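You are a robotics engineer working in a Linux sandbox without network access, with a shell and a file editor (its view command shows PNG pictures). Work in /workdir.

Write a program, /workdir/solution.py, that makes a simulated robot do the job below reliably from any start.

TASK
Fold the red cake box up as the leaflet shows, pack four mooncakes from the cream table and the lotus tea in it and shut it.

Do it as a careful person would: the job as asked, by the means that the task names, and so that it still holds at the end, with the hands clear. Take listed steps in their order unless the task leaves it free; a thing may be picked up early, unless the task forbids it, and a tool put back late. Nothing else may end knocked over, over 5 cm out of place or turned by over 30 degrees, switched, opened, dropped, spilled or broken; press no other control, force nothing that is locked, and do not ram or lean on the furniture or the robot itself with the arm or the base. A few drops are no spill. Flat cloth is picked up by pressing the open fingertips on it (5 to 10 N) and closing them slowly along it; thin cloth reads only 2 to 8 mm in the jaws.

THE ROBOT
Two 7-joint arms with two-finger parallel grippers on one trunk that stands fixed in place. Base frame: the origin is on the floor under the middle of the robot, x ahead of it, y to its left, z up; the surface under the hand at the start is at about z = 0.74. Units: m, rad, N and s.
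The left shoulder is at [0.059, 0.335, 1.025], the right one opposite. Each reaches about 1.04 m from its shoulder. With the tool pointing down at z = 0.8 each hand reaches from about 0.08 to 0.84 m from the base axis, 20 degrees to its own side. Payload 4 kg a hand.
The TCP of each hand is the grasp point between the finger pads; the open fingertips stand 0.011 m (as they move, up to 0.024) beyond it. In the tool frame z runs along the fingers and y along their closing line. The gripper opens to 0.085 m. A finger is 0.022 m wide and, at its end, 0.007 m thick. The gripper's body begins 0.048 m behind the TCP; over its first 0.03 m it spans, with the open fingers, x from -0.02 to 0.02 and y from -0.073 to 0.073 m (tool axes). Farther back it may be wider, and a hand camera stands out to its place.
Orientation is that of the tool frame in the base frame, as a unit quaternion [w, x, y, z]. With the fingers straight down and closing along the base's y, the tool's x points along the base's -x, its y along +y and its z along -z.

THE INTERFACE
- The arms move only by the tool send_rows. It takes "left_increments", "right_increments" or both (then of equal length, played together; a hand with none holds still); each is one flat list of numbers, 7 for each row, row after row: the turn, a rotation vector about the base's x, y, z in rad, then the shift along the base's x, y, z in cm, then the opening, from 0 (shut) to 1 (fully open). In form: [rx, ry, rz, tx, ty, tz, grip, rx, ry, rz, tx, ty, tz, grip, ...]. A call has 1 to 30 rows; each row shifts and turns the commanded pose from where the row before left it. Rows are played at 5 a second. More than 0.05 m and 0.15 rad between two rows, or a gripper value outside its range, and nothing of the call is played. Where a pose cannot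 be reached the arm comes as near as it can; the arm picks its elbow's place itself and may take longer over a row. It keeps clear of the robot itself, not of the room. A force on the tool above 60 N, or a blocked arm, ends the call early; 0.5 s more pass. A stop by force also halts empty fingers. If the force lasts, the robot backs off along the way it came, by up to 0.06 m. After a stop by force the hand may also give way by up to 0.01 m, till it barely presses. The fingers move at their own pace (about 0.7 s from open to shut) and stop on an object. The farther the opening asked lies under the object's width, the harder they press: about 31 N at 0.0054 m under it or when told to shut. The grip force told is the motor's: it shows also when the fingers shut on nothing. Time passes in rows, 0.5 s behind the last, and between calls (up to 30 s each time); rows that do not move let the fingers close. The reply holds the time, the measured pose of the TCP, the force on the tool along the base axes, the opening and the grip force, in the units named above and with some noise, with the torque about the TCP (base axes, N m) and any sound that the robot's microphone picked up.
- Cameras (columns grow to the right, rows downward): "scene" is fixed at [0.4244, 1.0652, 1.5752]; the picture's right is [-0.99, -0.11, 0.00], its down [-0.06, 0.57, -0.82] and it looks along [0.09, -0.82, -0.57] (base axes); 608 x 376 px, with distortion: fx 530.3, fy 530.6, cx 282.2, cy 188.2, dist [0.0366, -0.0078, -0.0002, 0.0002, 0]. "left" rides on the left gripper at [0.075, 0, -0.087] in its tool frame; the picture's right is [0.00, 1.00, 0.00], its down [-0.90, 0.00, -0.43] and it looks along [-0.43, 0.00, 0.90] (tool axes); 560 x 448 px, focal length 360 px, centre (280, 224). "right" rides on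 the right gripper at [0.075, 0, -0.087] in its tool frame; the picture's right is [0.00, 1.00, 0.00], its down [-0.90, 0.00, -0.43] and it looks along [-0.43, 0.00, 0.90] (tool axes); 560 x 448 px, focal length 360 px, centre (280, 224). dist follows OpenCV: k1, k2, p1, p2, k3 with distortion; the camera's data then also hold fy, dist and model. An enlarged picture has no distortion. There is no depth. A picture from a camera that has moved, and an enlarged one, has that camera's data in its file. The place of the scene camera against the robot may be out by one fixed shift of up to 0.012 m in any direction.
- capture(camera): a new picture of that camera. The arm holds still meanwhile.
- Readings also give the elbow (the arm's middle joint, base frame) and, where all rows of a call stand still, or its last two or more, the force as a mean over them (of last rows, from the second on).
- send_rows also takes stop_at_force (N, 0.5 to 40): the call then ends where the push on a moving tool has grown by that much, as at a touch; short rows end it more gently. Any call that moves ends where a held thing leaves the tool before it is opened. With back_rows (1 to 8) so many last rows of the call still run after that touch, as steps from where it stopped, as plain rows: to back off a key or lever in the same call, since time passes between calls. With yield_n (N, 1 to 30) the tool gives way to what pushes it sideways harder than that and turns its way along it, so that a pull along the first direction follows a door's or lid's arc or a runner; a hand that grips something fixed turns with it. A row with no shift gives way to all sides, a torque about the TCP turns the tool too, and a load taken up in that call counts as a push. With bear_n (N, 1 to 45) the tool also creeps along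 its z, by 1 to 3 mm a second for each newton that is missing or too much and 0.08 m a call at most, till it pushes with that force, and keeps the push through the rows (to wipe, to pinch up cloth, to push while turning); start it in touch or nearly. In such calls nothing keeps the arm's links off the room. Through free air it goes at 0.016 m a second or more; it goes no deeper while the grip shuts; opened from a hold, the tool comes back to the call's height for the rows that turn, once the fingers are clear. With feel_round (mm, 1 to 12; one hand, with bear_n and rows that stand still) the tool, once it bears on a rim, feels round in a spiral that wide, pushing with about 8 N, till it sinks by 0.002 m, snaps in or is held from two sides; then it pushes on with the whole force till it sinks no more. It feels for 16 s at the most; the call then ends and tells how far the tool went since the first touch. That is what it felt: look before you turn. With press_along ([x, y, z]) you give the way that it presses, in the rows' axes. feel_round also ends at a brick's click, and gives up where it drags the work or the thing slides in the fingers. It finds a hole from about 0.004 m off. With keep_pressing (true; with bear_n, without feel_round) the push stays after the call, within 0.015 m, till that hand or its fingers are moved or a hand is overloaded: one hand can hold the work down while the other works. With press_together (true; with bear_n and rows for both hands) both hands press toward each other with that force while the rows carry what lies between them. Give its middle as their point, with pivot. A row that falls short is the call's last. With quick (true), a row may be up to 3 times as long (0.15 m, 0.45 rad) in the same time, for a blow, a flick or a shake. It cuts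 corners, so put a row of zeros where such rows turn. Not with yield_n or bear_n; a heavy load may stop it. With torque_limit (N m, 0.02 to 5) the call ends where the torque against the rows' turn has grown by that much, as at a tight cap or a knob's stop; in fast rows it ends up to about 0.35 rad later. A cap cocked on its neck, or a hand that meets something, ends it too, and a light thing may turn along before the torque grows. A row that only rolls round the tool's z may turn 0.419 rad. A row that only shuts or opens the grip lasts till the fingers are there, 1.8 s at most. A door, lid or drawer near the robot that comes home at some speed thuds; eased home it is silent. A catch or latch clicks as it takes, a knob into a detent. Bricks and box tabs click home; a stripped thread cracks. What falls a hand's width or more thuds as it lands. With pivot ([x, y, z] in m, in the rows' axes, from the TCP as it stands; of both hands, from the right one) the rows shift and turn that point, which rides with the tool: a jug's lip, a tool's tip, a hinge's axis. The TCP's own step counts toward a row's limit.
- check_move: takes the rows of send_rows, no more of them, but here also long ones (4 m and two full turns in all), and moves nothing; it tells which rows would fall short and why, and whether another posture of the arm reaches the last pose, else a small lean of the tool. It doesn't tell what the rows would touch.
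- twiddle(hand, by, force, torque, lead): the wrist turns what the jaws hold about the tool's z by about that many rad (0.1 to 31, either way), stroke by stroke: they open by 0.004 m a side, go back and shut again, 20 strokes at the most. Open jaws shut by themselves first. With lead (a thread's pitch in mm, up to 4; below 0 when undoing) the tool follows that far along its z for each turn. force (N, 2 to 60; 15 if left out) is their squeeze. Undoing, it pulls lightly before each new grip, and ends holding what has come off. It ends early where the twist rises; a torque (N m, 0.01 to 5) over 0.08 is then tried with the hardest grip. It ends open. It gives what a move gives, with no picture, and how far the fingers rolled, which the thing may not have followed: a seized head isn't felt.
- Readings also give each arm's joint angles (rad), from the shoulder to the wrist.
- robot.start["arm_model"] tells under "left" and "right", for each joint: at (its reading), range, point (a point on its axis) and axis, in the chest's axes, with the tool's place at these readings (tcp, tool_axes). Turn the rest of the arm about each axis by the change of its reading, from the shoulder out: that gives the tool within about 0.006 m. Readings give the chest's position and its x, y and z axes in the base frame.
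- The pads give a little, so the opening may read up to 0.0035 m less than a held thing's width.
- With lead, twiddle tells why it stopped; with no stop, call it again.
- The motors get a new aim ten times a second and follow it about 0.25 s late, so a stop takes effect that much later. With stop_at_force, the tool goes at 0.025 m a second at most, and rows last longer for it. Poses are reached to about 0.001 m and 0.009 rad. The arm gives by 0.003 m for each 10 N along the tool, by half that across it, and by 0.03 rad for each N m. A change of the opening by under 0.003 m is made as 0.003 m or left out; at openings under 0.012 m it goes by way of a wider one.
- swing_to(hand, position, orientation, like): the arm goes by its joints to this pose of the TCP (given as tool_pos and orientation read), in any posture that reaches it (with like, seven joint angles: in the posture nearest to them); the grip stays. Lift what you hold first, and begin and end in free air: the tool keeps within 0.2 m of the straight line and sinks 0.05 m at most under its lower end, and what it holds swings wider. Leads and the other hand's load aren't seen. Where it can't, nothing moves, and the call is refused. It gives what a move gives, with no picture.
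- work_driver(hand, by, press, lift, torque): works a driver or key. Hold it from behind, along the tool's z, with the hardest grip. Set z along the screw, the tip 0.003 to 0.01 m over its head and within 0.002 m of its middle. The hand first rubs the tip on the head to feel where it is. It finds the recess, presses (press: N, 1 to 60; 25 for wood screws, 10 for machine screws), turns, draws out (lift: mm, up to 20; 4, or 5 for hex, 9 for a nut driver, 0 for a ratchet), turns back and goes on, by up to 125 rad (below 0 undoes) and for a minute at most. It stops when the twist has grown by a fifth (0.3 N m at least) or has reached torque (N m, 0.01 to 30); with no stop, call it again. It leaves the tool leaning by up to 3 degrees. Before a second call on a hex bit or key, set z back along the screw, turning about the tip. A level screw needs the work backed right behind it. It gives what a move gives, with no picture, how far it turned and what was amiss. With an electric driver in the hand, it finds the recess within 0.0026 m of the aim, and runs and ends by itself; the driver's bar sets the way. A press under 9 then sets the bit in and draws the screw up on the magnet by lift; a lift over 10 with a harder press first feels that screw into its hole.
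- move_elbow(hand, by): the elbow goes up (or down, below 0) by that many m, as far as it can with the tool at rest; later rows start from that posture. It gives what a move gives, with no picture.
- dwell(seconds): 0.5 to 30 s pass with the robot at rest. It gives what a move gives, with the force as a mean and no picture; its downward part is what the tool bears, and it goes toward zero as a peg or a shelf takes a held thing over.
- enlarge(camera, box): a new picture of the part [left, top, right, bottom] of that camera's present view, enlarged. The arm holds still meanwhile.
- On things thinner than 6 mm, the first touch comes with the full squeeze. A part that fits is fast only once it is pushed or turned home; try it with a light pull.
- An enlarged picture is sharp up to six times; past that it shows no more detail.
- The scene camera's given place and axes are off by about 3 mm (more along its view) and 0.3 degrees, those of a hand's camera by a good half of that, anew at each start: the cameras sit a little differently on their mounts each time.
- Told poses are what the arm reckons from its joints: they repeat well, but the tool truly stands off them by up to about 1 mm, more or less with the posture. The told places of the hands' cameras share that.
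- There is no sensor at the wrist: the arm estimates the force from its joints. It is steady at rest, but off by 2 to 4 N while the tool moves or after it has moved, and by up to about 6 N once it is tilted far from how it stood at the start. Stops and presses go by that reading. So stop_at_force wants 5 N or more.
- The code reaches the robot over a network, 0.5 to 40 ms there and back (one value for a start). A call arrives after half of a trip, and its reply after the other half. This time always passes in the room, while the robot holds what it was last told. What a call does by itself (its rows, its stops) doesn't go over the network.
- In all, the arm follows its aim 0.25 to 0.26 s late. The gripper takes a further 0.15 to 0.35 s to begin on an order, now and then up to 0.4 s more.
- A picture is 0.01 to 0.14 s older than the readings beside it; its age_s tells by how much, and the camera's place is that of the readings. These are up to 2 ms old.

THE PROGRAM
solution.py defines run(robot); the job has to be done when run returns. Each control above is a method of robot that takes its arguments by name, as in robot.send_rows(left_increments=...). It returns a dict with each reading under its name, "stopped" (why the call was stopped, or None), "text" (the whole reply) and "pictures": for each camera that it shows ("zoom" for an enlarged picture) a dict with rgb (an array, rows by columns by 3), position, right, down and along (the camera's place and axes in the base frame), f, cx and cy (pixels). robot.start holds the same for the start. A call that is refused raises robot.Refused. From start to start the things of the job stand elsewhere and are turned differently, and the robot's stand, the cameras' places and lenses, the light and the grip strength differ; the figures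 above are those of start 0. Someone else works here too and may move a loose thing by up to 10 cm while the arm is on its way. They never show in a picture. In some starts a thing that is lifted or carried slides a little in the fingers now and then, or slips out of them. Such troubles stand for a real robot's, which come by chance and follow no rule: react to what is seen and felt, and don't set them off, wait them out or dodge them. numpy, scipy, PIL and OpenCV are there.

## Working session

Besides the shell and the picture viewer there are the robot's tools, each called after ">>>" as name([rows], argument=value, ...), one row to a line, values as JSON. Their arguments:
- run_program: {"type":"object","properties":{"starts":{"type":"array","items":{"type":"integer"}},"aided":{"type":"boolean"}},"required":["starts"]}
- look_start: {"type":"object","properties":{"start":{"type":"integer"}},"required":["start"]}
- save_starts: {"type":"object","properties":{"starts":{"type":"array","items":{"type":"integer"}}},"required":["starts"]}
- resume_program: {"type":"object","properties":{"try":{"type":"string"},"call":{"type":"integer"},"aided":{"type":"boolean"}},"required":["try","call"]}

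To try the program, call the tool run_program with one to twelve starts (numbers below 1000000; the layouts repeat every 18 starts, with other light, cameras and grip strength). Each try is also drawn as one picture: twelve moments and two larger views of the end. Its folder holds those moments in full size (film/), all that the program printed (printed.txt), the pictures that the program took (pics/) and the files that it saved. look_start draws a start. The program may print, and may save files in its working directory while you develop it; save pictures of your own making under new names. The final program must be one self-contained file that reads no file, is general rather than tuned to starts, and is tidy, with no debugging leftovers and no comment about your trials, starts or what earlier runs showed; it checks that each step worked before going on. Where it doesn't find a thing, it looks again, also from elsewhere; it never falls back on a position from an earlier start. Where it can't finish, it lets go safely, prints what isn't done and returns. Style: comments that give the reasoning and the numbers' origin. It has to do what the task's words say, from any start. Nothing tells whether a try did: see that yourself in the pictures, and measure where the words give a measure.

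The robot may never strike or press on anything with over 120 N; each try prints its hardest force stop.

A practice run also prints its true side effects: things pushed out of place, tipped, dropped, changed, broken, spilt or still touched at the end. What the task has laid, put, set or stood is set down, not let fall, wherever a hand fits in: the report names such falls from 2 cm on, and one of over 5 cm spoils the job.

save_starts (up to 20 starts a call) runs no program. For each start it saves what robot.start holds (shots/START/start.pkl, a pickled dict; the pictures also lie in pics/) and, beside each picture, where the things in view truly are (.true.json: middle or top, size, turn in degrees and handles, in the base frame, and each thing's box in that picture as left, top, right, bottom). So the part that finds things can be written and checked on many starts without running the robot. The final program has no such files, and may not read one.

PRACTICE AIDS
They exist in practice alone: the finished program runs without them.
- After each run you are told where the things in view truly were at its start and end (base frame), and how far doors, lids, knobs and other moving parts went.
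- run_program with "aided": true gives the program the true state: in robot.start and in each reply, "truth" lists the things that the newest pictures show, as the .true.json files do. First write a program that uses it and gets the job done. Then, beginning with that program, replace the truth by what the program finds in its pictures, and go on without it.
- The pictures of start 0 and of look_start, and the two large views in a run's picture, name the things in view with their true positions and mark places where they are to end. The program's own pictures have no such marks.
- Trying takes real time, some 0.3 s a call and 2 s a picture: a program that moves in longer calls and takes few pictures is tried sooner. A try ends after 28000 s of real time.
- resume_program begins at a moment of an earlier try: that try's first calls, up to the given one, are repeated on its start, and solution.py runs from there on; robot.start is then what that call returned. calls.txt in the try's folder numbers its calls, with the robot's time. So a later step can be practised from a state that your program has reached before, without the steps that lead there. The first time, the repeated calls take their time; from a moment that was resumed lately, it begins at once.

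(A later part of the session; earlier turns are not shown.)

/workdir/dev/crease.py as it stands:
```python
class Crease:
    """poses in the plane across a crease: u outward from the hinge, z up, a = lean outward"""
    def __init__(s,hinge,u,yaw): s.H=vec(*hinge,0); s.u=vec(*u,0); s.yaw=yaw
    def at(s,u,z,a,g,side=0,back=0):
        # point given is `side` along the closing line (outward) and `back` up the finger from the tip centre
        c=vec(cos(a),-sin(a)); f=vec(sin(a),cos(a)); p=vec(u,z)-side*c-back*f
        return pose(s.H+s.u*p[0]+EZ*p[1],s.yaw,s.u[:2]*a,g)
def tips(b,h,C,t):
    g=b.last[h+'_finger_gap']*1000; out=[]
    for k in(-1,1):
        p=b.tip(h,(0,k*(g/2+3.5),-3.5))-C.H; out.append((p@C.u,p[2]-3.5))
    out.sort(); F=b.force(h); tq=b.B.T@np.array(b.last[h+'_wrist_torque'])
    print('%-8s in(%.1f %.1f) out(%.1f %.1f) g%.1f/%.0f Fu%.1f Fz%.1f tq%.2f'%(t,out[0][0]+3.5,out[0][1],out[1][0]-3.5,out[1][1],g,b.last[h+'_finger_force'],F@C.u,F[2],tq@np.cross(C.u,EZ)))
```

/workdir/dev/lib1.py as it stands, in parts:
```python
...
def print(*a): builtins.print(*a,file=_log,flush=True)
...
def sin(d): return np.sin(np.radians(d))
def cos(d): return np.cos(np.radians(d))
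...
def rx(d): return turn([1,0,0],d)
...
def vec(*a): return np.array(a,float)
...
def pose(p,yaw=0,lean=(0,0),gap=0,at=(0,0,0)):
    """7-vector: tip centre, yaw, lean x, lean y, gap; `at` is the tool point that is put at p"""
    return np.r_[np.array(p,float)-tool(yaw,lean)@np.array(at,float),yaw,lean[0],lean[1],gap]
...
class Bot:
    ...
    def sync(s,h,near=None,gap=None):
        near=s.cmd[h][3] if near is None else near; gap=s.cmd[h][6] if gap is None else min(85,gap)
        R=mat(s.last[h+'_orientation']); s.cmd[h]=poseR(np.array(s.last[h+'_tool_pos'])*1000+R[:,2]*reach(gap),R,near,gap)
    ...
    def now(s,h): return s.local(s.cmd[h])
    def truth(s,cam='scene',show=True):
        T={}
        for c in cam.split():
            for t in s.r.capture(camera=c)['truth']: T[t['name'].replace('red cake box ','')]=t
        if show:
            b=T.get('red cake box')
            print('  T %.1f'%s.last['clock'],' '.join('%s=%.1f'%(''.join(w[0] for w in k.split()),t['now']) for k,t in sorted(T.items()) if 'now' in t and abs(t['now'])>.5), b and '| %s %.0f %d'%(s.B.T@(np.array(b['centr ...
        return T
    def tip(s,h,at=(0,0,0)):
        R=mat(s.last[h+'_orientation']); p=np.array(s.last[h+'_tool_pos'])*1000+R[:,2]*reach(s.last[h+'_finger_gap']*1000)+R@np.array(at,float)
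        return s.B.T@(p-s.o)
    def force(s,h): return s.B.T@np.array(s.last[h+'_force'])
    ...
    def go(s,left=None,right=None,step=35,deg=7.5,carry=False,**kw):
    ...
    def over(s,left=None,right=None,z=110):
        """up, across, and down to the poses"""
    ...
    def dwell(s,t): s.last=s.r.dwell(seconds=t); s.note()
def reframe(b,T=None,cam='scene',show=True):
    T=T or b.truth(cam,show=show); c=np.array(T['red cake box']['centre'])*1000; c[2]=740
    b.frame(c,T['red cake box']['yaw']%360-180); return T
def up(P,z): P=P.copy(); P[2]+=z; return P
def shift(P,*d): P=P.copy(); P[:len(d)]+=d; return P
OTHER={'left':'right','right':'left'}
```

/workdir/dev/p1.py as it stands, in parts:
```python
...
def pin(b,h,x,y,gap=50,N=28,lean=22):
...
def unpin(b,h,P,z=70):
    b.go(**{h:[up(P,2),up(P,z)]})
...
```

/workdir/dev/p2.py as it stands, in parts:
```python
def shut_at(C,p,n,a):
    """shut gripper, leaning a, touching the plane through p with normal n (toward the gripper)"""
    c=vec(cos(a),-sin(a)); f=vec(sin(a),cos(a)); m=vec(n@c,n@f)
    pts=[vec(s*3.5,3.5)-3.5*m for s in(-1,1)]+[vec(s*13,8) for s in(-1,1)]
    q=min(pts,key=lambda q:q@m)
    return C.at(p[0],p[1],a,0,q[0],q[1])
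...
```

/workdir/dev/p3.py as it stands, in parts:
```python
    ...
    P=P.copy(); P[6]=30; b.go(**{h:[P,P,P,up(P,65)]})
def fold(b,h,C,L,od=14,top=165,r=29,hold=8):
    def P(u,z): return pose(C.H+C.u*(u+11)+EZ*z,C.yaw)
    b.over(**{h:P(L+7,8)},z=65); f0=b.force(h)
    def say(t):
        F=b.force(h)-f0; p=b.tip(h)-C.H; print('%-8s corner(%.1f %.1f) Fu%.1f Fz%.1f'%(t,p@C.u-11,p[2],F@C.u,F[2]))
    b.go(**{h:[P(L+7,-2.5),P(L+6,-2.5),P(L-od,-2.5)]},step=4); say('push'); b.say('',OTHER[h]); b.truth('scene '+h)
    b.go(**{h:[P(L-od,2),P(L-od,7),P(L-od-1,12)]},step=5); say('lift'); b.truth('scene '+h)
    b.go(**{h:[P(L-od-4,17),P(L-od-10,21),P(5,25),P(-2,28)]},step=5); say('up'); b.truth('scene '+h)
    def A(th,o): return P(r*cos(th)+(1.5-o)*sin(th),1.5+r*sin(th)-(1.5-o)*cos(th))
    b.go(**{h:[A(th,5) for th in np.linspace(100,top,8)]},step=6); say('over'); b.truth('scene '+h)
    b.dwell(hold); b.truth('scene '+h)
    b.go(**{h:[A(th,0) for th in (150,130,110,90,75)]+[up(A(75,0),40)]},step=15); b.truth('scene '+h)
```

```bash
cd /workdir && python3 - <<'E'
s=open('/workdir/dev/p3.py').read()
s=s[:s.index('def fold(')]+'''def bite(b,h,C,L,H):
    def P(u,z): return pose(C.H+C.u*(u+11)+EZ*z,C.yaw)
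    b.over(**{h:P(L+7,8)},z=65); f0=b.force(h); u,z=L-.3*H,-2.5
    b.go(**{h:[P(L+7,z),P(L+6,z),P(u,z)]},step=4)
    for k in range(4):
        F=b.force(h)-f0; p=b.tip(h)-C.H; print('  bite %.1f %.1f corner(%.1f %.1f) Fu%.1f Fz%.1f'%(L-u,z,p@C.u-11,p[2],F@C.u,F[2]))
        e=H-(F@C.u-.4*max(0,F[2]))
        if e<2: break
        u-=min(5,.6*e); z-=np.clip((3-F[2])*.4,-2,2); b.go(**{h:[P(u,z)]},step=3)
    return L-u,z
def fold(b,h,C,L,H=15,top=165,r=29,hold=8):
    def P(u,z): return pose(C.H+C.u*(u+11)+EZ*z,C.yaw)
    od,z=bite(b,h,C,L,H); b.say('',OTHER[h])
    def say(t):
        F=b.force(h); p=b.tip(h)-C.H; print('%-8s corner(%.1f %.1f) Fu%.1f Fz%.1f'%(t,p@C.u-11,p[2],F@C.u,F[2]))
    b.go(**{h:[P(L-od,z+5),P(L-od-1,z+10),P(L-od-2,z+15)]},step=5); say('lift'); b.truth('scene '+h)
    b.go(**{h:[P(L-od-6,17),P(L-od-12,21),P(5,25),P(-2,28)]},step=5); say('up'); b.truth('scene '+h)
    def A(th,o): return P(r*cos(th)+(1.5-o)*sin(th),1.5+r*sin(th)-(1.5-o)*cos(th))
    b.go(**{h:[A(th,5) for th in np.linspace(100,top,8)]},step=6); say('over'); b.truth('scene '+h)
    b.dwell(hold)
    b.go(**{h:[A(th,0) for th in np.linspace(top-15,top*.59-15,5)]+[up(A(top*.59-15,0),40)]},step=15); b.truth('scene '+h)
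def lid_at(D,E,s,out=0):
    """corner of a vertical finger on the lid's outer face (u outward from the back crease, z)"""
    t=D+E; return vec(48*cos(D),1.5+48*sin(D))+s*vec(cos(t),sin(t))+(1.5+out)*vec(sin(t),-cos(t))
def raise_lid(b,h='right'):
    C=Crease((0,-86.5),(0,-1),-270)
    def P(u,z): return pose(C.H+C.u*(u+11)+EZ*z,C.yaw)
    od,z=bite(b,h,C,212.5,6)
    W=[P(*(lid_at(t*.7,t*.3,163)-(od+2,1))) for t in (3,6,10,15,20,26,32,40)]
    b.go(**{h:W},step=12); b.say('lid'); b.truth('scene '+h)
    W=[P(*(lid_at(t-12,12,163)-(6,np.interp(t,[40,70],[5,25])))) for t in (48,56,64,72,80,88,96,104)]
    b.go(**{h:W},step=16); b.say('lid'); b.truth('scene '+h); b.dwell(6)
    b.go(**{h:W[::-1][:6]+[shift(W[2],0,-50,20),shift(W[2],0,-50,60)]},step=30); b.truth('scene '+h)
def carry(b,h,name,p,yaw,ask,w,to,yaw2,via=()):
    P=pose([p[0],p[1],5],yaw,gap=w+22); b.over(**{h:P},z=70); Q=P.copy(); Q[6]=ask; b.go(**{h:[Q,Q,Q]}); b.say('grip',h)
    E=pose([to[0],to[1],8],yaw2,gap=ask)
    ok=b.go(**{h:[up(Q,58)]+[pose([*v,63],yaw2,gap=ask) for v in via]+[up(E,55)]},carry=True,step=25); b.say('carry',h)
    ok=ok and b.go(**{h:[up(E,8),up(E,3),up(E,0)]},carry=True,step=15); b.say('down',h)
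    E=E.copy(); E[6]=w+6; b.go(**{h:[E,E,up(E,62)]})
    print([np.round(b.B.T@(np.array(t['centre'])*1000-b.o)).tolist() for t in b.r.capture(camera=h)['truth'] if t['name']==name])
def shut(b,h='right'):
    C=Crease((0,-86.5),(0,-1),-270)
    def P(u,z): return pose(C.H+C.u*(u+11)+EZ*z,C.yaw)
    W=[P(*(lid_at(t-8,8,163)-(2,25))) for t in (45,56,64,72,80,88,96)]
    b.over(**{h:W[0]},z=240); b.go(**{h:W},step=20); b.truth('scene '+h)
    for Es in ((15,25,35),(42,50,58),(66,72,78),(84,90),(93,),(96,)):
        b.go(**{h:[P(*lid_at(90,E,135,-2)) for E in Es]},step=12); b.say('E%d'%Es[-1],h); b.truth('scene left right')
    b.dwell(8)
    for E in (88,80,60,30): b.go(**{h:[P(*lid_at(90,E,135,2))]},step=12); b.truth('scene left right')
'''
open('/workdir/dev/p3.py','w').write(s)
E
cat > dev/s8.py <<'E'
def run(robot):
    b=Bot(robot); b.sync('left',270,60); b.sync('right',0,0); T=reframe(b,cam='scene left')
    b.go(right=[up(b.now('right'),30),pose([-100,-340,100],-130),pose([0,-350,80],-270)])
    P=pin(b,'left',0,-200,gap=60,lean=25,N=40); reframe(b,cam='scene right')
    fold(b,'right',Crease((0,-297.5),(0,-1),-270),40,H=17,top=168)
    unpin(b,'left',P); reframe(b,cam='scene left right')
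    P=pin(b,'left',0,-20,gap=60,lean=25,N=22); reframe(b,cam='scene right')
    raise_lid(b); unpin(b,'left',P); reframe(b,cam='scene left right')
    L=lambda x,y:b.B.T@(vec(x,y,740)-b.o)
    b.go(left=[pose([0,150,90],270)],right=[pose([0,-330,200],-180)])
    carry(b,'left','mooncake',L(399,297),270,46.5,52,(-53,34),270)
    carry(b,'left','mooncake',L(555,291),270,46.5,52,(53,34),270)
    b.go(left=[pose([0,300,100],270)],right=[pose([0,-450,200],-90)])
    carry(b,'right','mooncake',L(542,-404),-90,46.5,52,(-53,-38),-90,[(-200,-400),(-200,-38)])
    b.go(right=[pose([0,-38,240],-90,gap=70),pose([200,-38,240],-90,gap=70),pose([200,-380,200],-90,gap=70)])
    carry(b,'right','mooncake',L(724,-328),-90,46.5,52,(53,-38),-90,[(190,-300),(190,-38)])
    b.go(right=[pose([0,-38,240],-90,gap=70),pose([200,-38,240],-90,gap=70),pose([200,-480,200],-152,gap=70)])
    carry(b,'right','lotus tea',L(767,-446),-152-b.yaw,37,40,(0,-2),-180,[(190,-350),(190,-2)])
    b.go(right=[pose([0,0,260],-180),pose([0,-260,260],-270)]); reframe(b,cam='scene right')
    b.over(left=pose([0,88+5,12],180,(0,55)),z=40)
    shut(b)
E
cat dev/lib1.py dev/crease.py dev/p1.py dev/p3.py dev/s8.py > solution.py
```

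```text
(no output)
```

>>> resume_program(try="032_start11", call=251, aided=true)

```text
start 11: the program crashed; ended at 485 s after 78 calls; force stops 0; side effects: none; picture: runs/034_start11/film.png
truly, at the start (base frame, m): red cake box middle [0.522, 0.049, 0.741], turned -177.0 degrees; mooncake middle [0.542, -0.404, 0.753], turned 138.0 degrees; red cake box inside top [0.522, 0.047, 0.743], turned -177.0 degrees; mooncake middle [0.399, 0.297, 0.753], turned -57.0 degrees; mooncake middle [0.724, -0.328, 0.753], turned -159.0 degrees; mooncake middle [0.555, 0.291, 0.753], turned -59.0 degrees; lotus tea middle [0.767, -0.446, 0.754], turned -152.0 degrees; red cake box front wall middle [0.516, 0.159, 0.741], turned to -0.0 degrees (shut 90.0, open 0.0); red cake box wall top middle [0.515, 0.187, 0.741], turned to -0.0 degrees (shut 90.0, open 0.0); red cake box inner wall middle [0.514, 0.213, 0.741], turned to -0.0 degrees (shut 90.0, open 0.0); red cake box left front ear middle [0.647, 0.168, 0.741], turned to -0.0 degrees (shut 90.0, open 0.0); red cake box left side middle [0.653, 0.055, 0.741], turned to 0.0 degrees (shut 90.0, open 0.0); red cake box right front ear middle [0.386, 0.154, 0.741], turned to -0.0 degrees (shut 90.0, open 0.0); red cake box right side middle [0.392, 0.042, 0.741], turned to 0.0 degrees (shut 90.0, open 0.0); red cake box back wall middle [0.528, -0.062, 0.741], turned to -0.0 degrees (shut 90.0, open 0.0); red cake box left back ear middle [0.658, -0.055, 0.741], turned to 0.0 degrees (shut 90.0, open 0.0)
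truly, at the end (base frame, m): red cake box middle [0.538, -0.023, 0.742], turned -177.0 degrees; mooncake middle [0.41, 0.263, 0.753], turned -59.0 degrees; red cake box inside top [0.538, -0.024, 0.743], turned -177.0 degrees; mooncake middle [0.579, 0.096, 0.753], turned -61.0 degrees; mooncake middle [0.473, 0.015, 0.757], turned 139.0 degrees; mooncake middle [0.724, -0.328, 0.753], turned -159.0 degrees; lotus tea middle [0.767, -0.446, 0.754], turned -152.0 degrees; red cake box left side middle [0.644, -0.016, 0.766], turned to 90.1 degrees (shut 90.0, open 0.0); red cake box wall top middle [0.533, 0.061, 0.789], turned to 91.8 degrees (shut 90.0, open 0.0); red cake box inner wall middle [0.533, 0.057, 0.766], turned to 87.4 degrees (shut 90.0, open 0.0); red cake box front wall middle [0.533, 0.064, 0.766], turned to 89.4 degrees (shut 90.0, open 0.0); red cake box left back ear middle [0.622, -0.101, 0.766], turned to 89.2 degrees (shut 90.0, open 0.0); red cake box back wall middle [0.544, -0.133, 0.742], turned to -0.3 degrees (shut 90.0, open 0.0); red cake box right side middle [0.432, -0.029, 0.766], turned to 91.3 degrees (shut 90.0, open 0.0); red cake box left lid wing middle [0.648, -0.222, 0.791], turned to 101.7 degrees (shut 90.0, open 0.0); red cake box right back ear middle [0.464, -0.109, 0.765], turned to 92.4 degrees (shut 90.0, open 0.0)
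truly, parts that move: red cake box front wall turns from 90 (shut) to 0 (open) degrees: -0 at the start, -0 to 90.5 on the way, 89.4 at the end; red cake box wall top turns from 90 (shut) to 0 (open) degrees: -0 at the start, -0 to 93.9 on the way, 91.8 at the end; red cake box inner wall turns from 90 (shut) to 0 (open) degrees: -0 at the start, -0 to 101.3 on the way, 87.4 at the end; red cake box left front ear turns from 90 (shut) to 0 (open) degrees: -0 at the start, -0 to -0 on the way, -0 at the end; red cake box left side turns from 90 (shut) to 0 (open) degrees: 0 at the start, 0 to 90.2 on the way, 90.1 at the end; red cake box right front ear turns from 90 (shut) to 0 (open) degrees: -0 at the start, -0 to -0 on the way, -0 at the end; red cake box right side turns from 90 (shut) to 0 (open) degrees: 0 at the start, 0 to 91.6 on the way, 91.3 at the end; red cake box back wall turns from 90 (shut) to 0 (open) degrees: -0 at the start, -0.3 to 11.3 on the way, -0.3 at the end
Traceback (most recent call last):
  File "solution.py", line 267, in run
    b.go(right=[pose([0,-38,240],-90,gap=70),pose([200,-38,240],-90,gap=70),pose([200,-380,200],-90,gap=70)])
    ~~~~^^^^^^^^^^^^^^^^^^^^^^^^^^^^^^^^^^^^^^^^^^^^^^^^^^^^^^^^^^^^^^^^^^^^^^^^^^^^^^^^^^^^^^^^^^^^^^^^^^^^^
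  File "solution.py", line 90, in go
    if not carry: raise RuntimeError('stopped')
                  ^^^^^^^^^^^^^^^^^^^^^^^^^^^^^
RuntimeError: stopped
```

```bash
cd /workdir && cat > tools/log.sh <<'E'
#!/bin/bash
# usage: log.sh [width] [keys to hide, e.g. 'lfe|rfe']
d=$(ls -d /workdir/runs/* | tail -1); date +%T; echo $d; sed -E "s/ (${2:-zzz})=[-0-9.]*//g" $d/log.txt | cut -c1-${1:-170}; tail -5 $d/printed.txt 2>/dev/null
E
tools/log.sh 200 'lfe|rfe|fw|iw|wt|ls|rs'
```

```text
23:51:06
/workdir/runs/034_start11
  T 367.0 lbe=89.5 llw=101.8 rbe=92.7 rlw=94.7 | [526.  53. 742.] 2 0
pin [ -3.7   3.9 -33.6] t=383.6 l [   0.9 -211.1    6.5] F[-3.8  4.3 37.5] g64.7/14
  T 383.6 llw=101.8 rbe=92.7 rlw=94.7 | [-0. -1.  2.] 0 0
  bite 5.1 -2.5 corner(39.6 -0.2) Fu8.1 Fz6.8
  bite 10.1 -1.0 corner(39.6 -0.1) Fu13.2 Fz3.0
  bite 13.1 -1.0 corner(39.6 -0.1) Fu17.1 Fz3.5
          t=391.6 l [   0.6 -210.6    6.4] F[-3.6  3.3 36.9] g65.7/15
lift     corner(37.6 11.8) Fu16.0 Fz-1.5
  T 394.0 llw=101.8 lf=17.6 rbe=92.7 rlw=94.7 | [0. 0. 2.] 0 0
up       corner(-0.3 25.2) Fu4.2 Fz-1.3
  T 396.2 llw=101.8 lf=89.7 rbe=92.7 rlw=94.7 | [1.1 2.  2. ] 0 0
over     corner(-27.8 6.2) Fu3.0 Fz5.9
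  T 398.6 lbe=89.5 llw=101.8 lf=172.0 rbe=92.7 rlw=94.7 | [1.1 2.  2. ] 0 0
  T 409.3 llw=101.8 lf=102.7 rbe=92.7 rlw=94.7 | [1.1 2.  2. ] 0 0
   !! t=410.6 ['stopped in row 4 (left hand): the held thing left the tool; the commanded pose is now the measured one']
  T 411.5 llw=101.8 lf=102.7 rbe=92.7 rlw=94.7 | [0.1 2.  2. ] 0 0
pin [ -1.1   0.8 -13.1] t=417.5 l [  0.5 -30.2   6.9] F[-0.5  1.5 20.4] g61.7/7
  T 417.5 llw=101.8 lf=102.7 rbe=92.7 rlw=94.7 | [0. 0. 1.] 0 0
  bite 1.8 -2.5 corner(213.6 -0.1) Fu5.2 Fz6.1
  bite 3.7 -1.3 corner(211.9 -0.3) Fu5.2 Fz4.3
  bite 5.2 -0.7 corner(211.9 -0.2) Fu7.2 Fz2.9
lid       t=427.9 l [  0.6 -29.2   6.9] F[-1.7  4.3 20.7] g61.7/7 r [   0.7 -259.9  125. ] F[ 0.3 -1.9 -0.3] g0.0/12
  T 427.9 bw=11.3 llw=101.8 l=33.5 lf=102.7 rbe=92.7 rlw=94.7 | [0. 1. 1.] 0 0
lid       t=431.9 l [  0.7 -29.3   7. ] F[-1.7  4.3 20.9] g61.7/6 r [  0.4 -51.  181.1] F[-0.6  1.2  0.5] g0.0/16
  T 431.9 lbe=89.5 llw=101.7 l=22.9 rbe=92.7 rlw=94.7 | [0. 1. 1.] 0 0
  T 441.0 lbe=89.5 llw=101.7 l=22.9 lf=102.4 rbe=92.7 | [0. 1. 1.] 0 0
   !! t=442.2 ['stopped in row 3 (left hand): the held thing left the tool; the commanded pose is now the measured one']
  T 442.9 lbe=89.5 llw=101.7 l=22.9 lf=102.4 rbe=92.7 | [0. 1. 1.] 0 0
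grip      t=449.4 l [-118.2  246.5    5.6] F[1.3 0.9 0.6] g47.2/4
   !! t=451.0 ['stopped in row 7 (left hand): the held thing left the tool; the commanded pose is now the measured one']
carry     t=451.0 l [-96.7 174.4  63.3] F[1.5 1.8 0.5] g46.5/0
down      t=451.0 l [-96.7 174.4  63.3] F[1.5 1.8 0.5] g46.5/0
[[-109.0, 212.0, 13.0], [185.0, -390.0, 13.0], [-0.0, -459.0, 13.0]]
grip      t=457.9 l [ 37.4 235.    5.6] F[ 2.  -0.2  0.2] g47.5/3
carry     t=461.5 l [52.8 35.  63.2] F[ 2.1  0.  -1.7] g47.5/2
   !! t=463.1 ['stopped in row 6 (left hand): the held thing left the tool; the commanded pose is now the measured one']
down      t=463.1 l [53.7 35.2  9.5] F[2.  0.5 3.8] g47.5/2
[[-109.0, 212.0, 13.0], [54.0, 39.0, 13.0], [185.0, -390.0, 13.0], [-0.0, -459.0, 13.0]]
grip      t=471.4 r [   1.1 -457.6    5.4] F[-1.6 -0.9  3.8] g47.9/4
carry     t=479.2 r [-51.1 -37.4  60.9] F[-0.9  0.6 -1.1] g47.5/3
down      t=480.9 r [-50.  -36.   10.3] F[ 0.3 -0.6  8.3] g47.5/3
[[-109.0, 212.0, 13.0], [54.0, 39.0, 13.0], [-54.0, -38.0, 17.0], [185.0, -390.0, 13.0]]
   !! t=485.3 ['right hand out of reach, approached as far as the arm can: row 10 (row 10: joint 4 at its end (1 is at the shoulder); short by 0.019 m and 0.0 rad)']
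    ~~~~^^^^^^^^^^^^^^^^^^^^^^^^^^^^^^^^^^^^^^^^^^^^^^^^^^^^^^^^^^^^^^^^^^^^^^^^^^^^^^^^^^^^^^^^^^^^^^^^^^^^^
  File "solution.py", line 90, in go
    if not carry: raise RuntimeError('stopped')
                  ^^^^^^^^^^^^^^^^^^^^^^^^^^^^^
RuntimeError: stopped
```

View /workdir/runs/034_start11/film.png

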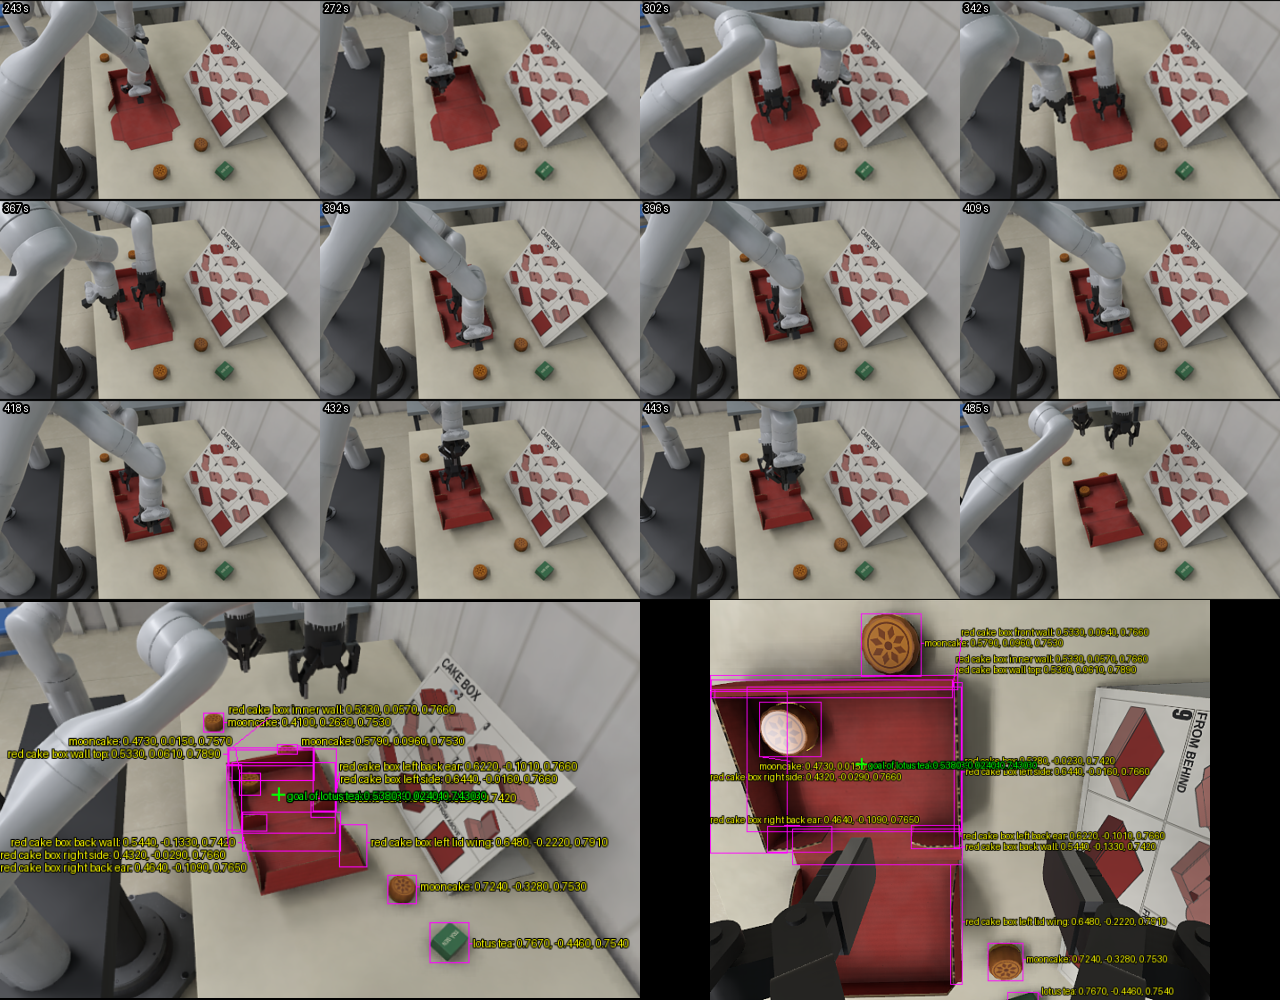

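```bash
cd /workdir && grep -E " 4(0[89]|1[0-9]|4[0-9])\.[0-9] s" runs/034_start11/calls.txt | tr '\n' ';'
```

```text
277 409.3 s send_rows;278 409.3 s capture;279 409.4 s capture;280 410.6 s send_rows;281 411.5 s send_rows;282 411.5 s capture;283 411.6 s capture;284 411.6 s capture;285 414.0 s send_rows;286 416.0 s send_rows;287 417.5 s send_rows;288 417.5 s capture;289 417.5 s capture;290 419.4 s send_rows;301 441.0 s send_rows;302 441.1 s capture;303 441.1 s capture;304 442.2 s send_rows;305 442.9 s send_rows;306 442.9 s capture;307 443.0 s capture;308 443.0 s capture;309 445.9 s send_rows;310 448.2 s send_rows;311 449.4 s send_rows;
```

```bash
cd /workdir && python3 - <<'E'
s=open('/workdir/dev/p3.py').read()
s=s[:s.index('def raise_lid(')]+'''BACK=Crease((0,-86.5),(0,-1),-270)
def LP(u,z,a=0): return BACK.at(u,z,a,0,-11)
def raise_lid(b,h='right'):
    od,z=bite(b,h,BACK,212.5,5)
    W=[LP(*(lid_at(min(t/2,11),t-min(t/2,11),163)-(od+2,1))) for t in (3,6,10,15,20,26,32,38,43)]
    b.go(**{h:W},step=12); b.say('lid',h); b.truth('scene '+h)
    for w in ([(140,118,8),(110,112,20)],[(80,108,32),(50,105,35)],[(25,105,35)],[(-3,105,35)]):
        b.go(**{h:[LP(*p) for p in w]},step=12); b.say('lid',h); b.truth('scene '+h)
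    b.dwell(6)
    b.go(**{h:[LP(150,105,35)]},step=25); b.truth('scene '+h)
def shut(b,h='right'):
    b.go(**{h:[LP(60,105,35),LP(-3,105,35)]},step=15); b.say('lid',h); b.truth('scene left right')
    for Es in ((20,30,40),(47,54),(61,68),(75,82),(90,),(96,)):
        b.go(**{h:[LP(*lid_at(90,E,58,-3),np.interp(E,[20,70],[35,0])) for E in Es]},step=6); b.say('E%d'%Es[-1],h); b.truth('scene left right')
    b.go(**{h:[LP(-140,48)]},step=12); b.say('slid',h); b.truth('scene left right')
    b.go(**{h:[LP(-140,40)]},step=4); b.say('press',h); b.truth('scene left right')
    b.dwell(8)
    for z in (52,58,70,110,160): b.go(**{h:[LP(-140,z)]},step=12); b.truth('scene left right')
'''
open('/workdir/dev/p3.py','w').write(s)
E
cat > dev/s8.py <<'E'
def run(robot):
    b=Bot(robot); b.sync('left',270,60); b.sync('right',-270,0); T=reframe(b,cam='scene left right')
    P=pin(b,'left',0,-10,gap=60,lean=25,N=25); reframe(b,cam='scene right')
    raise_lid(b); unpin(b,'left',P); reframe(b,cam='scene left right')
    b.go(left=[pose([0,130,90],270,gap=60),pose([0,130,90],90,gap=60)])
    b.over(left=pose([0,88,33],90,(0,40),60,(11,0,0)),z=60); b.say('stop','left')
    shut(b)
E
cat dev/lib1.py dev/crease.py dev/p1.py dev/p3.py dev/s8.py > solution.py
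```

```text
(no output)
```

>>> resume_program(try="034_start11", call=281, aided=true)

```text
start 11: the program ran to its end; ended at 482 s after 95 calls; force stops 0; side effects: cake box front is still touched; picture: runs/035_start11/film.png
truly, at the start (base frame, m): red cake box middle [0.522, 0.049, 0.741], turned -177.0 degrees; mooncake middle [0.542, -0.404, 0.753], turned 138.0 degrees; red cake box inside top [0.522, 0.047, 0.743], turned -177.0 degrees; mooncake middle [0.399, 0.297, 0.753], turned -57.0 degrees; mooncake middle [0.724, -0.328, 0.753], turned -159.0 degrees; mooncake middle [0.555, 0.291, 0.753], turned -59.0 degrees; lotus tea middle [0.767, -0.446, 0.754], turned -152.0 degrees; red cake box front wall middle [0.516, 0.159, 0.741], turned to -0.0 degrees (shut 90.0, open 0.0); red cake box wall top middle [0.515, 0.187, 0.741], turned to -0.0 degrees (shut 90.0, open 0.0); red cake box inner wall middle [0.514, 0.213, 0.741], turned to -0.0 degrees (shut 90.0, open 0.0); red cake box left front ear middle [0.647, 0.168, 0.741], turned to -0.0 degrees (shut 90.0, open 0.0); red cake box left side middle [0.653, 0.055, 0.741], turned to 0.0 degrees (shut 90.0, open 0.0); red cake box right front ear middle [0.386, 0.154, 0.741], turned to -0.0 degrees (shut 90.0, open 0.0); red cake box right side middle [0.392, 0.042, 0.741], turned to 0.0 degrees (shut 90.0, open 0.0); red cake box back wall middle [0.528, -0.062, 0.741], turned to -0.0 degrees (shut 90.0, open 0.0); red cake box left back ear middle [0.658, -0.055, 0.741], turned to 0.0 degrees (shut 90.0, open 0.0)
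truly, at the end (base frame, m): red cake box middle [0.529, 0.043, 0.742], turned -176.0 degrees; mooncake middle [0.542, -0.404, 0.753], turned 138.0 degrees; red cake box inside top [0.529, 0.042, 0.744], turned -176.0 degrees; mooncake middle [0.399, 0.297, 0.753], turned -57.0 degrees; mooncake middle [0.724, -0.328, 0.753], turned -159.0 degrees; mooncake middle [0.555, 0.291, 0.753], turned -59.0 degrees; lotus tea middle [0.767, -0.446, 0.754], turned -152.0 degrees; red cake box wall top middle [0.521, 0.156, 0.786], turned to 47.3 degrees (shut 90.0, open 0.0); red cake box front wall middle [0.522, 0.143, 0.763], turned to 55.5 degrees (shut 90.0, open 0.0); red cake box inner wall middle [0.523, 0.133, 0.796], turned to 59.4 degrees (shut 90.0, open 0.0); red cake box left front ear middle [0.603, 0.133, 0.77], turned to 87.4 degrees (shut 90.0, open 0.0); red cake box right front ear middle [0.443, 0.122, 0.77], turned to 87.6 degrees (shut 90.0, open 0.0); red cake box lid flap middle [0.534, -0.027, 0.911], turned to 103.2 degrees (shut 90.0, open 0.0); red cake box left side middle [0.638, 0.051, 0.766], turned to 83.2 degrees (shut 90.0, open 0.0); red cake box right side middle [0.42, 0.035, 0.766], turned to 83.5 degrees (shut 90.0, open 0.0); red cake box lid middle [0.537, -0.065, 0.841], turned to 79.2 degrees (shut 90.0, open 0.0)
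truly, parts that move: red cake box front wall turns from 90 (shut) to 0 (open) degrees: -0 at the start, -0 to 90.5 on the way, 55.5 at the end; red cake box wall top turns from 90 (shut) to 0 (open) degrees: -0 at the start, -0 to 92.2 on the way, 47.3 at the end; red cake box inner wall turns from 90 (shut) to 0 (open) degrees: -0 at the start, -0 to 101.1 on the way, 59.4 at the end; red cake box left front ear turns from 90 (shut) to 0 (open) degrees: -0 at the start, -0 to 89 on the way, 87.4 at the end; red cake box left side turns from 90 (shut) to 0 (open) degrees: 0 at the start, 0 to 90.2 on the way, 83.2 at the end; red cake box right front ear turns from 90 (shut) to 0 (open) degrees: -0 at the start, -0 to 90.9 on the way, 87.6 at the end; red cake box right side turns from 90 (shut) to 0 (open) degrees: 0 at the start, 0 to 91.6 on the way, 83.5 at the end; red cake box back wall turns from 90 (shut) to 0 (open) degrees: -0 at the start, -0.1 to 44 on the way, 44 at the end
```

```bash
cd /workdir && tools/log.sh 200 'lfe|rfe|fw|iw|wt'
```

```text
23:58:52
/workdir/runs/035_start11
  T 411.5 llw=101.8 lf=102.7 rbe=92.7 rlw=94.7 rs=91.5 | [526.  54. 742.] 2 0
pin [ -1.4   1.  -15.9] t=417.5 l [  1.1 -21.2   6.8] F[ 0.2  1.9 22. ] g62.4/7
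  T 417.5 llw=101.8 lf=102.7 rbe=92.7 rlw=94.7 rs=91.5 | [0. 0. 1.] 0 0
  bite 1.5 -2.5 corner(213.0 -0.5) Fu2.3 Fz4.2
  bite 4.1 -2.0 corner(211.7 -0.0) Fu4.9 Fz4.5
lid       t=425.1 r [  -0.4 -262.3  120.3] F[ 1.3 -4.7  2. ] g0.0/12
  T 425.1 bw=8.1 llw=101.8 l=36.1 lf=102.7 rbe=92.7 rlw=94.7 rs=91.5 | [0. 0. 1.] 0 0
lid       t=427.2 r [   7.7 -225.2  130. ] F[ -3.7 -28.7  36.2] g0.0/12
  T 427.2 llw=101.8 l=55.3 lf=102.7 rbe=92.6 rlw=94.7 rs=91.5 | [ 2.5 12.9  1. ] 2 0
lid       t=429.1 r [  -0.4 -145.6   98.7] F[-1.1 -1.7  0.7] g0.0/16
  T 429.1 bw=10.1 llw=101.8 l=71.7 lf=102.6 rbe=92.6 rlw=94.7 rs=91.5 | [ 2.5 12.9  1. ] 2 0
lid       t=430.2 r [  -0.1 -121.    98.2] F[-0.1 -2.1  0.5] g0.0/15
  T 430.2 bw=10.3 llw=101.8 l=86.1 lf=102.6 rbe=92.6 rlw=94.7 rs=91.5 | [ 2.4 11.9  1. ] 2 0
lid       t=431.5 r [ -0.6 -94.3 100.3] F[-3.2 -2.6  3.2] g0.0/12
  T 431.5 bw=19.3 llw=101.8 l=92.4 lf=102.6 rbe=128.6 rlw=98.2 rs=91.5 | [ 2.4 11.9  1. ] 2 0
  T 440.0 bw=6.1 llw=101.8 ls=90.1 l=48.2 lf=102.6 rbe=92.8 rlw=94.7 rs=91.5 | [ 3.4 11.9  1. ] 2 0
   !! t=441.1 ['stopped in row 3 (left hand): the held thing left the tool; the commanded pose is now the measured one']
  T 441.9 bw=6.0 lbe=89.6 llw=101.8 ls=90.1 l=47.7 lf=102.6 rbe=92.7 rlw=94.7 rs=91.5 | [ 1.3 10.   1. ] 2 0
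stop      t=450.4 l [-0.2 96.3 25.8] F[ 2.   2.2 -0.1] g60.7/0
lid       t=453.4 r [  0.5 -93.9  99. ] F[-1.4 -4.5  2.7] g0.0/12
  T 453.4 bw=23.6 lbe=130.8 llw=105.4 ls=90.1 l=93.7 lf=102.6 rbe=138.4 rlw=103.0 rs=91.5 | [1.2 2.9 2. ] 0 0
E40       t=455.6 r [ -0.9 -58.4  89.2] F[-1.1 -2.4 -0.3] g0.0/12
  T 455.6 bw=23.2 lbe=158.5 llw=109.9 ls=90.1 l=115.7 rbe=164.5 rlw=105.5 rs=91.5 | [1.1 0.9 1. ] 0 0
E54       t=457.0 r [  0.1 -49.6  81.3] F[-1.3 -1.4  0.9] g0.0/12
  T 457.0 bw=20.2 lbe=164.4 llw=109.7 l=125.0 rbe=169.3 rlw=105.2 rs=91.5 | [1.1 0.9 1. ] 0 0
E68       t=458.5 r [  0.6 -42.6  73.5] F[-0.8  0.7  6. ] g0.0/12
  T 458.5 bw=25.5 lbe=169.3 llw=109.6 ls=90.1 l=127.2 lf=102.6 rbe=172.0 rlw=105.4 rs=90.9 | [1.1 0.9 1. ] 0 0
E82       t=459.9 r [  0.7 -37.4  66.1] F[-2.3  1.  14.1] g0.0/13
  T 459.9 bw=31.5 lbe=172.0 llw=109.6 l=127.4 lf=102.6 rbe=172.0 rlw=107.0 rs=89.3 | [1.1 0.9 1. ] 0 0
E90       t=461.0 r [  0.8 -35.8  63.8] F[-5.9 -0.4 22.9] g0.0/12
  T 461.0 bw=32.8 lbe=172.0 llw=110.6 l=127.7 lf=102.6 rbe=172.0 rlw=109.8 rs=89.2 | [1.1 0.9 1. ] 0 0
E96       t=462.0 r [  0.7 -35.   62.6] F[-8.6 -0.3 30.2] g0.0/12
  T 462.0 bw=33.5 lbe=172.0 llw=112.7 l=128.0 lf=102.6 rbe=172.0 rlw=112.4 rs=89.1 | [1.1 0.9 1. ] 0 0
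slid      t=464.6 r [11.  28.3 65.9] F[  1.2 -22.5  25.5] g0.0/12
  T 464.6 bw=42.7 lbe=172.0 llw=142.6 ls=88.4 l=125.2 lf=102.6 rbe=172.0 rlw=141.9 rs=88.4 | [ 8.1 15.5  1. ] 1 0
press     t=465.7 r [10.8 29.6 64.7] F[ -1.7 -24.   34.5] g0.0/12
  T 465.7 bw=44.0 llw=144.4 ls=88.2 l=124.6 lf=102.6 rbe=172.0 rs=88.2 | [ 8.1 15.5  1. ] 1 0
   !! t=475.0 ['stopped in row 1 (left hand): the held thing left the tool; the commanded pose is now the measured one']
  T 475.8 llw=106.7 ls=83.5 l=126.0 lf=118.4 rbe=172.0 rs=83.4 | [ 0.9 -2.1  1. ] 0 0
  T 476.6 lbe=171.5 ls=83.5 l=126.7 lf=111.7 rs=83.4 | [ 0.9 -2.1  1. ] 0 0
  T 478.2 ls=83.2 l=79.2 lf=103.2 rbe=103.5 rs=83.5 | [  0.6 -20.1   2. ] 0 0
  T 479.8 ls=83.2 l=79.2 lf=103.2 rbe=103.5 rs=83.5 | [  0.5 -21.1   2. ] 0 0
  T 481.6 ls=83.2 l=79.2 lf=103.2 rs=83.5 | [  0.5 -21.1   2. ] 0 0
```

```bash
cd /workdir && python3 - <<'E'
s=open('/workdir/dev/p3.py').read()
s=s[:s.index('BACK=Crease')]+'''def raise_lid(b,h='right',top=86):
    H=vec(0,-86.5,1.5); p0=vec(-100,-184.5,15.5)
    def G(t,g=0,back=0):
        ln=(0,-30+t*70/86); return pose(H+rx(-t)@(p0-H),-90,ln,g,(0,0,back))
    b.over(right=G(0,32,38),z=70); b.go(right=[G(0,32),G(0,0),G(0,0),G(0,0)],step=15); b.say('grip','right')
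    for ts in ((10,20,30),(40,50,60),(70,80,top)):
        b.go(right=[G(t) for t in ts],step=10); b.say('t%d'%ts[-1],'right'); b.truth('scene left right')
    b.dwell(6)
    b.go(right=[G(t) for t in (75,65,55,48)],step=12); b.go(right=[G(48,32),G(48,32),G(48,32,45)]); b.truth('scene left right')
def shut(b):
    C=Crease((0,-86.5),(0,-1),-180); K=Crease((0,86.5),(0,1),180)
    d=lambda t:vec(cos(t),sin(t)); n=lambda t:vec(sin(t),-cos(t))
    def Q(D,t,out=0,press=2,g=70):
        q=vec(0,1.5)+41*d(D)+5*n(D); e=vec(0,1.5)+48*d(D)+(5-press)*n(t)
        w=(e-q)@d(t); p=e+d(t)*(-w+np.sqrt(w*w-(e-q)@(e-q)+(g+7)**2))
        a=np.degrees(np.arctan2(p[1]-q[1],q[0]-p[0])); m=(p+q)/2
        return C.at(m[0]+out,m[1],a,g,0,3.5)
    b.go(left=[pose([0,130,90],270),pose([0,130,90],180,(0,35))]); b.go(left=[shut_at(K,vec(8,38),vec(1,0),35),shut_at(K,vec(1,38),vec(1,0),35)])
    P=b.now('right'); b.go(right=[pose([-190,P[1],P[2]],-90,gap=70),pose([-190,-330,P[2]],-120,gap=70),up(Q(45,115,150),60),Q(45,115,150),Q(45,115,100)]); b.truth('scene left right')
    for ws in (((45,115,30),(50,115)),((65,115),(80,115,-3)),((90,115,-7),),((90,125,-8),(90,135,-8)),((90,143,-8),(90,150,-7)),((90,155,-5),(90,160,-2))):
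        b.go(right=[Q(*w) for w in ws],step=8,deg=4); tips(b,'right',C,'%d %d'%ws[-1][:2]); b.truth('scene left right')
    def G(u,z,psi=0): return shut_at(K,vec(u,z),vec(cos(psi),sin(psi)),35)
    b.go(left=[G(22,40),G(22,84)]); b.truth('scene left right')
    b.go(left=[G(0,84),G(-22,84)],step=6); tips(b,'left',K,'flap'); b.truth('scene left right')
    b.go(left=[G(-22,74),G(-20,66)],right=[Q(90,166,-2),Q(90,171,-2)],step=4); tips(b,'left',K,'flap'); tips(b,'right',C,''); b.truth('scene left right')
    b.go(left=[G(10,68),G(30,90)]); b.truth('scene left right')
    for t in (176,181,185):
        b.go(right=[Q(90,t,-2)],step=4); tips(b,'right',C,'%d'%t); b.truth('scene left right')
    b.dwell(6)
    b.go(right=[shift(Q(90,180),0,-6,8),shift(Q(90,180),0,-6,70)],step=10); b.truth('scene left right')
    b.dwell(20); b.truth('scene left right')
'''
open('/workdir/dev/p3.py','w').write(s)
E
cat > dev/s8.py <<'E'
def run(robot):
    b=Bot(robot); b.sync('left',270,60); b.sync('right',0,0); T=reframe(b,cam='scene left')
    b.go(right=[up(b.now('right'),30),pose([-100,-340,100],-130),pose([0,-350,80],-270)])
    P=pin(b,'left',0,-200,gap=60,lean=25,N=40); reframe(b,cam='scene right')
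    fold(b,'right',Crease((0,-297.5),(0,-1),-270),40,H=17,top=116)
    unpin(b,'left',P); reframe(b,cam='scene left right')
    P=pin(b,'left',45,20,gap=40,lean=20,N=27); reframe(b,cam='scene right')
    raise_lid(b); unpin(b,'left',P); reframe(b,cam='scene left right')
    shut(b)
E
cat dev/lib1.py dev/crease.py dev/p1.py dev/p2.py dev/p3.py dev/s8.py > solution.py
```

```text
(no output)
```

>>> resume_program(try="032_start11", call=251, aided=true)

```text
start 11: the program crashed; ended at 433 s after 51 calls; force stops 0; side effects: cake box is still touched; cake box right dust is still touched; picture: runs/036_start11/film.png
truly, at the start (base frame, m): red cake box middle [0.522, 0.049, 0.741], turned -177.0 degrees; mooncake middle [0.542, -0.404, 0.753], turned 138.0 degrees; red cake box inside top [0.522, 0.047, 0.743], turned -177.0 degrees; mooncake middle [0.399, 0.297, 0.753], turned -57.0 degrees; mooncake middle [0.724, -0.328, 0.753], turned -159.0 degrees; mooncake middle [0.555, 0.291, 0.753], turned -59.0 degrees; lotus tea middle [0.767, -0.446, 0.754], turned -152.0 degrees; red cake box front wall middle [0.516, 0.159, 0.741], turned to -0.0 degrees (shut 90.0, open 0.0); red cake box wall top middle [0.515, 0.187, 0.741], turned to -0.0 degrees (shut 90.0, open 0.0); red cake box inner wall middle [0.514, 0.213, 0.741], turned to -0.0 degrees (shut 90.0, open 0.0); red cake box left front ear middle [0.647, 0.168, 0.741], turned to -0.0 degrees (shut 90.0, open 0.0); red cake box left side middle [0.653, 0.055, 0.741], turned to 0.0 degrees (shut 90.0, open 0.0); red cake box right front ear middle [0.386, 0.154, 0.741], turned to -0.0 degrees (shut 90.0, open 0.0); red cake box right side middle [0.392, 0.042, 0.741],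 turned to 0.0 degrees (shut 90.0, open 0.0); red cake box back wall middle [0.528, -0.062, 0.741], turned to -0.0 degrees (shut 90.0, open 0.0); red cake box left back ear middle [0.658, -0.055, 0.741], turned to 0.0 degrees (shut 90.0, open 0.0)
truly, at the end (base frame, m): red cake box middle [0.528, 0.054, 0.741], turned -178.0 degrees; mooncake middle [0.542, -0.404, 0.753], turned 138.0 degrees; red cake box inside top [0.528, 0.052, 0.743], turned -178.0 degrees; mooncake middle [0.724, -0.328, 0.753], turned -159.0 degrees; mooncake middle [0.555, 0.291, 0.753], turned -59.0 degrees; lotus tea middle [0.767, -0.446, 0.754], turned -152.0 degrees; red cake box right lid wing middle [0.431, -0.073, 0.871], turned to 90.6 degrees (shut 90.0, open 0.0); red cake box left side middle [0.634, 0.058, 0.766], turned to 90.1 degrees (shut 90.0, open 0.0); red cake box inner wall middle [0.525, 0.133, 0.766], turned to 86.9 degrees (shut 90.0, open 0.0); red cake box front wall middle [0.524, 0.141, 0.766], turned to 89.4 degrees (shut 90.0, open 0.0); red cake box wall top middle [0.524, 0.137, 0.789], turned to 92.2 degrees (shut 90.0, open 0.0); red cake box right back ear middle [0.452, -0.031, 0.765], turned to 92.7 degrees (shut 90.0, open 0.0); red cake box left back ear middle [0.61, -0.026, 0.765], turned to 89.5 degrees (shut 90.0, open 0.0); red cake box lid middle [0.533, -0.084, 0.861], turned to -1.9 degrees (shut 90.0, open 0.0); red cake box back wall middle [0.532, -0.042, 0.764], turned to 67.8 degrees (shut 90.0, open 0.0); red cake box right side middle [0.422, 0.05, 0.766], turned to 91.5 degrees (shut 90.0, open 0.0)
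truly, parts that move: red cake box front wall turns from 90 (shut) to 0 (open) degrees: -0 at the start, -0 to 89.4 on the way, 89.4 at the end; red cake box wall top turns from 90 (shut) to 0 (open) degrees: -0 at the start, -0 to 92.2 on the way, 92.2 at the end; red cake box inner wall turns from 90 (shut) to 0 (open) degrees: -0 at the start, -0 to 86.9 on the way, 86.9 at the end; red cake box left front ear turns from 90 (shut) to 0 (open) degrees: -0 at the start, -0 to -0 on the way, -0 at the end; red cake box left side turns from 90 (shut) to 0 (open) degrees: 0 at the start, 0 to 90.2 on the way, 90.1 at the end; red cake box right front ear turns from 90 (shut) to 0 (open) degrees: -0 at the start, -0 to -0 on the way, -0 at the end; red cake box right side turns from 90 (shut) to 0 (open) degrees: 0 at the start, 0 to 91.6 on the way, 91.5 at the end; red cake box back wall turns from 90 (shut) to 0 (open) degrees: -0 at the start, -0 to 67.8 on the way, 67.8 at the end
Traceback (most recent call last):
  File "solution.py", line 306, in run
    raise_lid(b); unpin(b,'left',P); reframe(b,cam='scene left right')
    ~~~~~~~~~^^^
  File "solution.py", line 274, in raise_lid
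    b.go(right=[G(t) for t in ts],step=10); b.say('t%d'%ts[-1],'right'); b.truth('scene left right')
    ~~~~^^^^^^^^^^^^^^^^^^^^^^^^^^^^^^^^^^
  File "solution.py", line 90, in go
    if not carry: raise RuntimeError('stopped')
                  ^^^^^^^^^^^^^^^^^^^^^^^^^^^^^
RuntimeError: stopped
```

```bash
cd /workdir && tools/log.sh 200 'lfe|rfe|iw|wt'
```

```text
00:04:24
/workdir/runs/036_start11
  T 367.0 lbe=89.5 llw=101.8 ls=90.2 rbe=92.7 rlw=94.7 rs=91.6 | [526.  53. 742.] 2 0
pin [ -5.5   4.9 -33.1] t=385.0 l [   0.3 -211.3    6.5] F[-2.3  2.  35.1] g66.0/14
  T 385.0 llw=101.8 rbe=92.7 rlw=94.7 rs=91.6 | [-0. -1.  2.] 0 0
  bite 5.1 -2.5 corner(39.7 -0.3) Fu5.9 Fz6.7
  bite 10.1 -1.0 corner(39.7 -0.2) Fu11.6 Fz4.4
  bite 14.4 -0.5 corner(39.6 -0.1) Fu16.7 Fz3.1
          t=392.2 l [   0.1 -210.3    6.5] F[-0.1  2.3 36.5] g65.3/15
lift     corner(36.5 12.6) Fu16.2 Fz-1.2
  T 394.2 llw=101.8 lf=18.7 rbe=92.7 rlw=94.7 rs=91.5 | [1. 1. 2.] 0 0
up       corner(0.2 25.5) Fu4.0 Fz-0.7
  T 396.2 llw=101.8 lf=88.7 rbe=92.7 rlw=94.7 rs=91.5 | [1.1 2.  2. ] 0 0
over     corner(-12.7 24.7) Fu5.4 Fz0.1
  T 398.6 llw=101.8 lf=117.4 rbe=92.7 rlw=94.7 rs=91.5 | [1.1 2.  2. ] 0 0
  T 409.4 llw=101.8 lf=69.4 rbe=92.7 rlw=94.7 rs=91.5 | [1.1 2.  2. ] 0 0
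   !! t=410.6 ['stopped in row 4 (left hand): the held thing left the tool; the commanded pose is now the measured one']
  T 411.5 llw=101.8 lf=69.4 rbe=92.7 rlw=94.7 rs=91.5 | [0.1 2.  2. ] 0 0
pin [ -4.    1.3 -19.8] t=419.1 l [45.9  8.5  5.3] F[ 0.1 -0.4 27.5] g43.2/7
  T 419.1 llw=101.8 lf=69.4 rbe=92.7 rlw=94.7 rs=91.5 | [ 1. -0.  1.] 0 0
grip      t=428.6 r [-100.2 -184.1   13.8] F[-2.   0.4  0.5] g3.3/17
t30       t=430.3 r [-100.4 -165.5   60. ] F[-0.7 -3.9 -3. ] g3.3/17
  T 430.3 bw=29.9 fw=89.4 lbe=89.5 llw=101.8 ls=90.1 l=-1.3 lf=69.4 rbe=92.7 rlw=90.2 | [ 1. -0.  1.] 0 0
t60       t=432.1 r [-100.6 -125.1   91.6] F[-1.8 -3.6  0.5] g2.6/17
  T 432.1 bw=60.2 fw=89.4 lbe=89.5 ls=90.1 l=-2.0 rbe=92.7 rlw=90.4 rs=91.5 | [ 1. -0.  1.] 0 0
   !! t=433.2 ['right hand out of reach, approached as far as the arm can: row 2 (row 2: the arm would meet the other arm; short by 0.005 m and 0.035 rad)']
    ~~~~^^^^^^^^^^^^^^^^^^^^^^^^^^^^^^^^^^
  File "solution.py", line 90, in go
    if not carry: raise RuntimeError('stopped')
                  ^^^^^^^^^^^^^^^^^^^^^^^^^^^^^
RuntimeError: stopped
```

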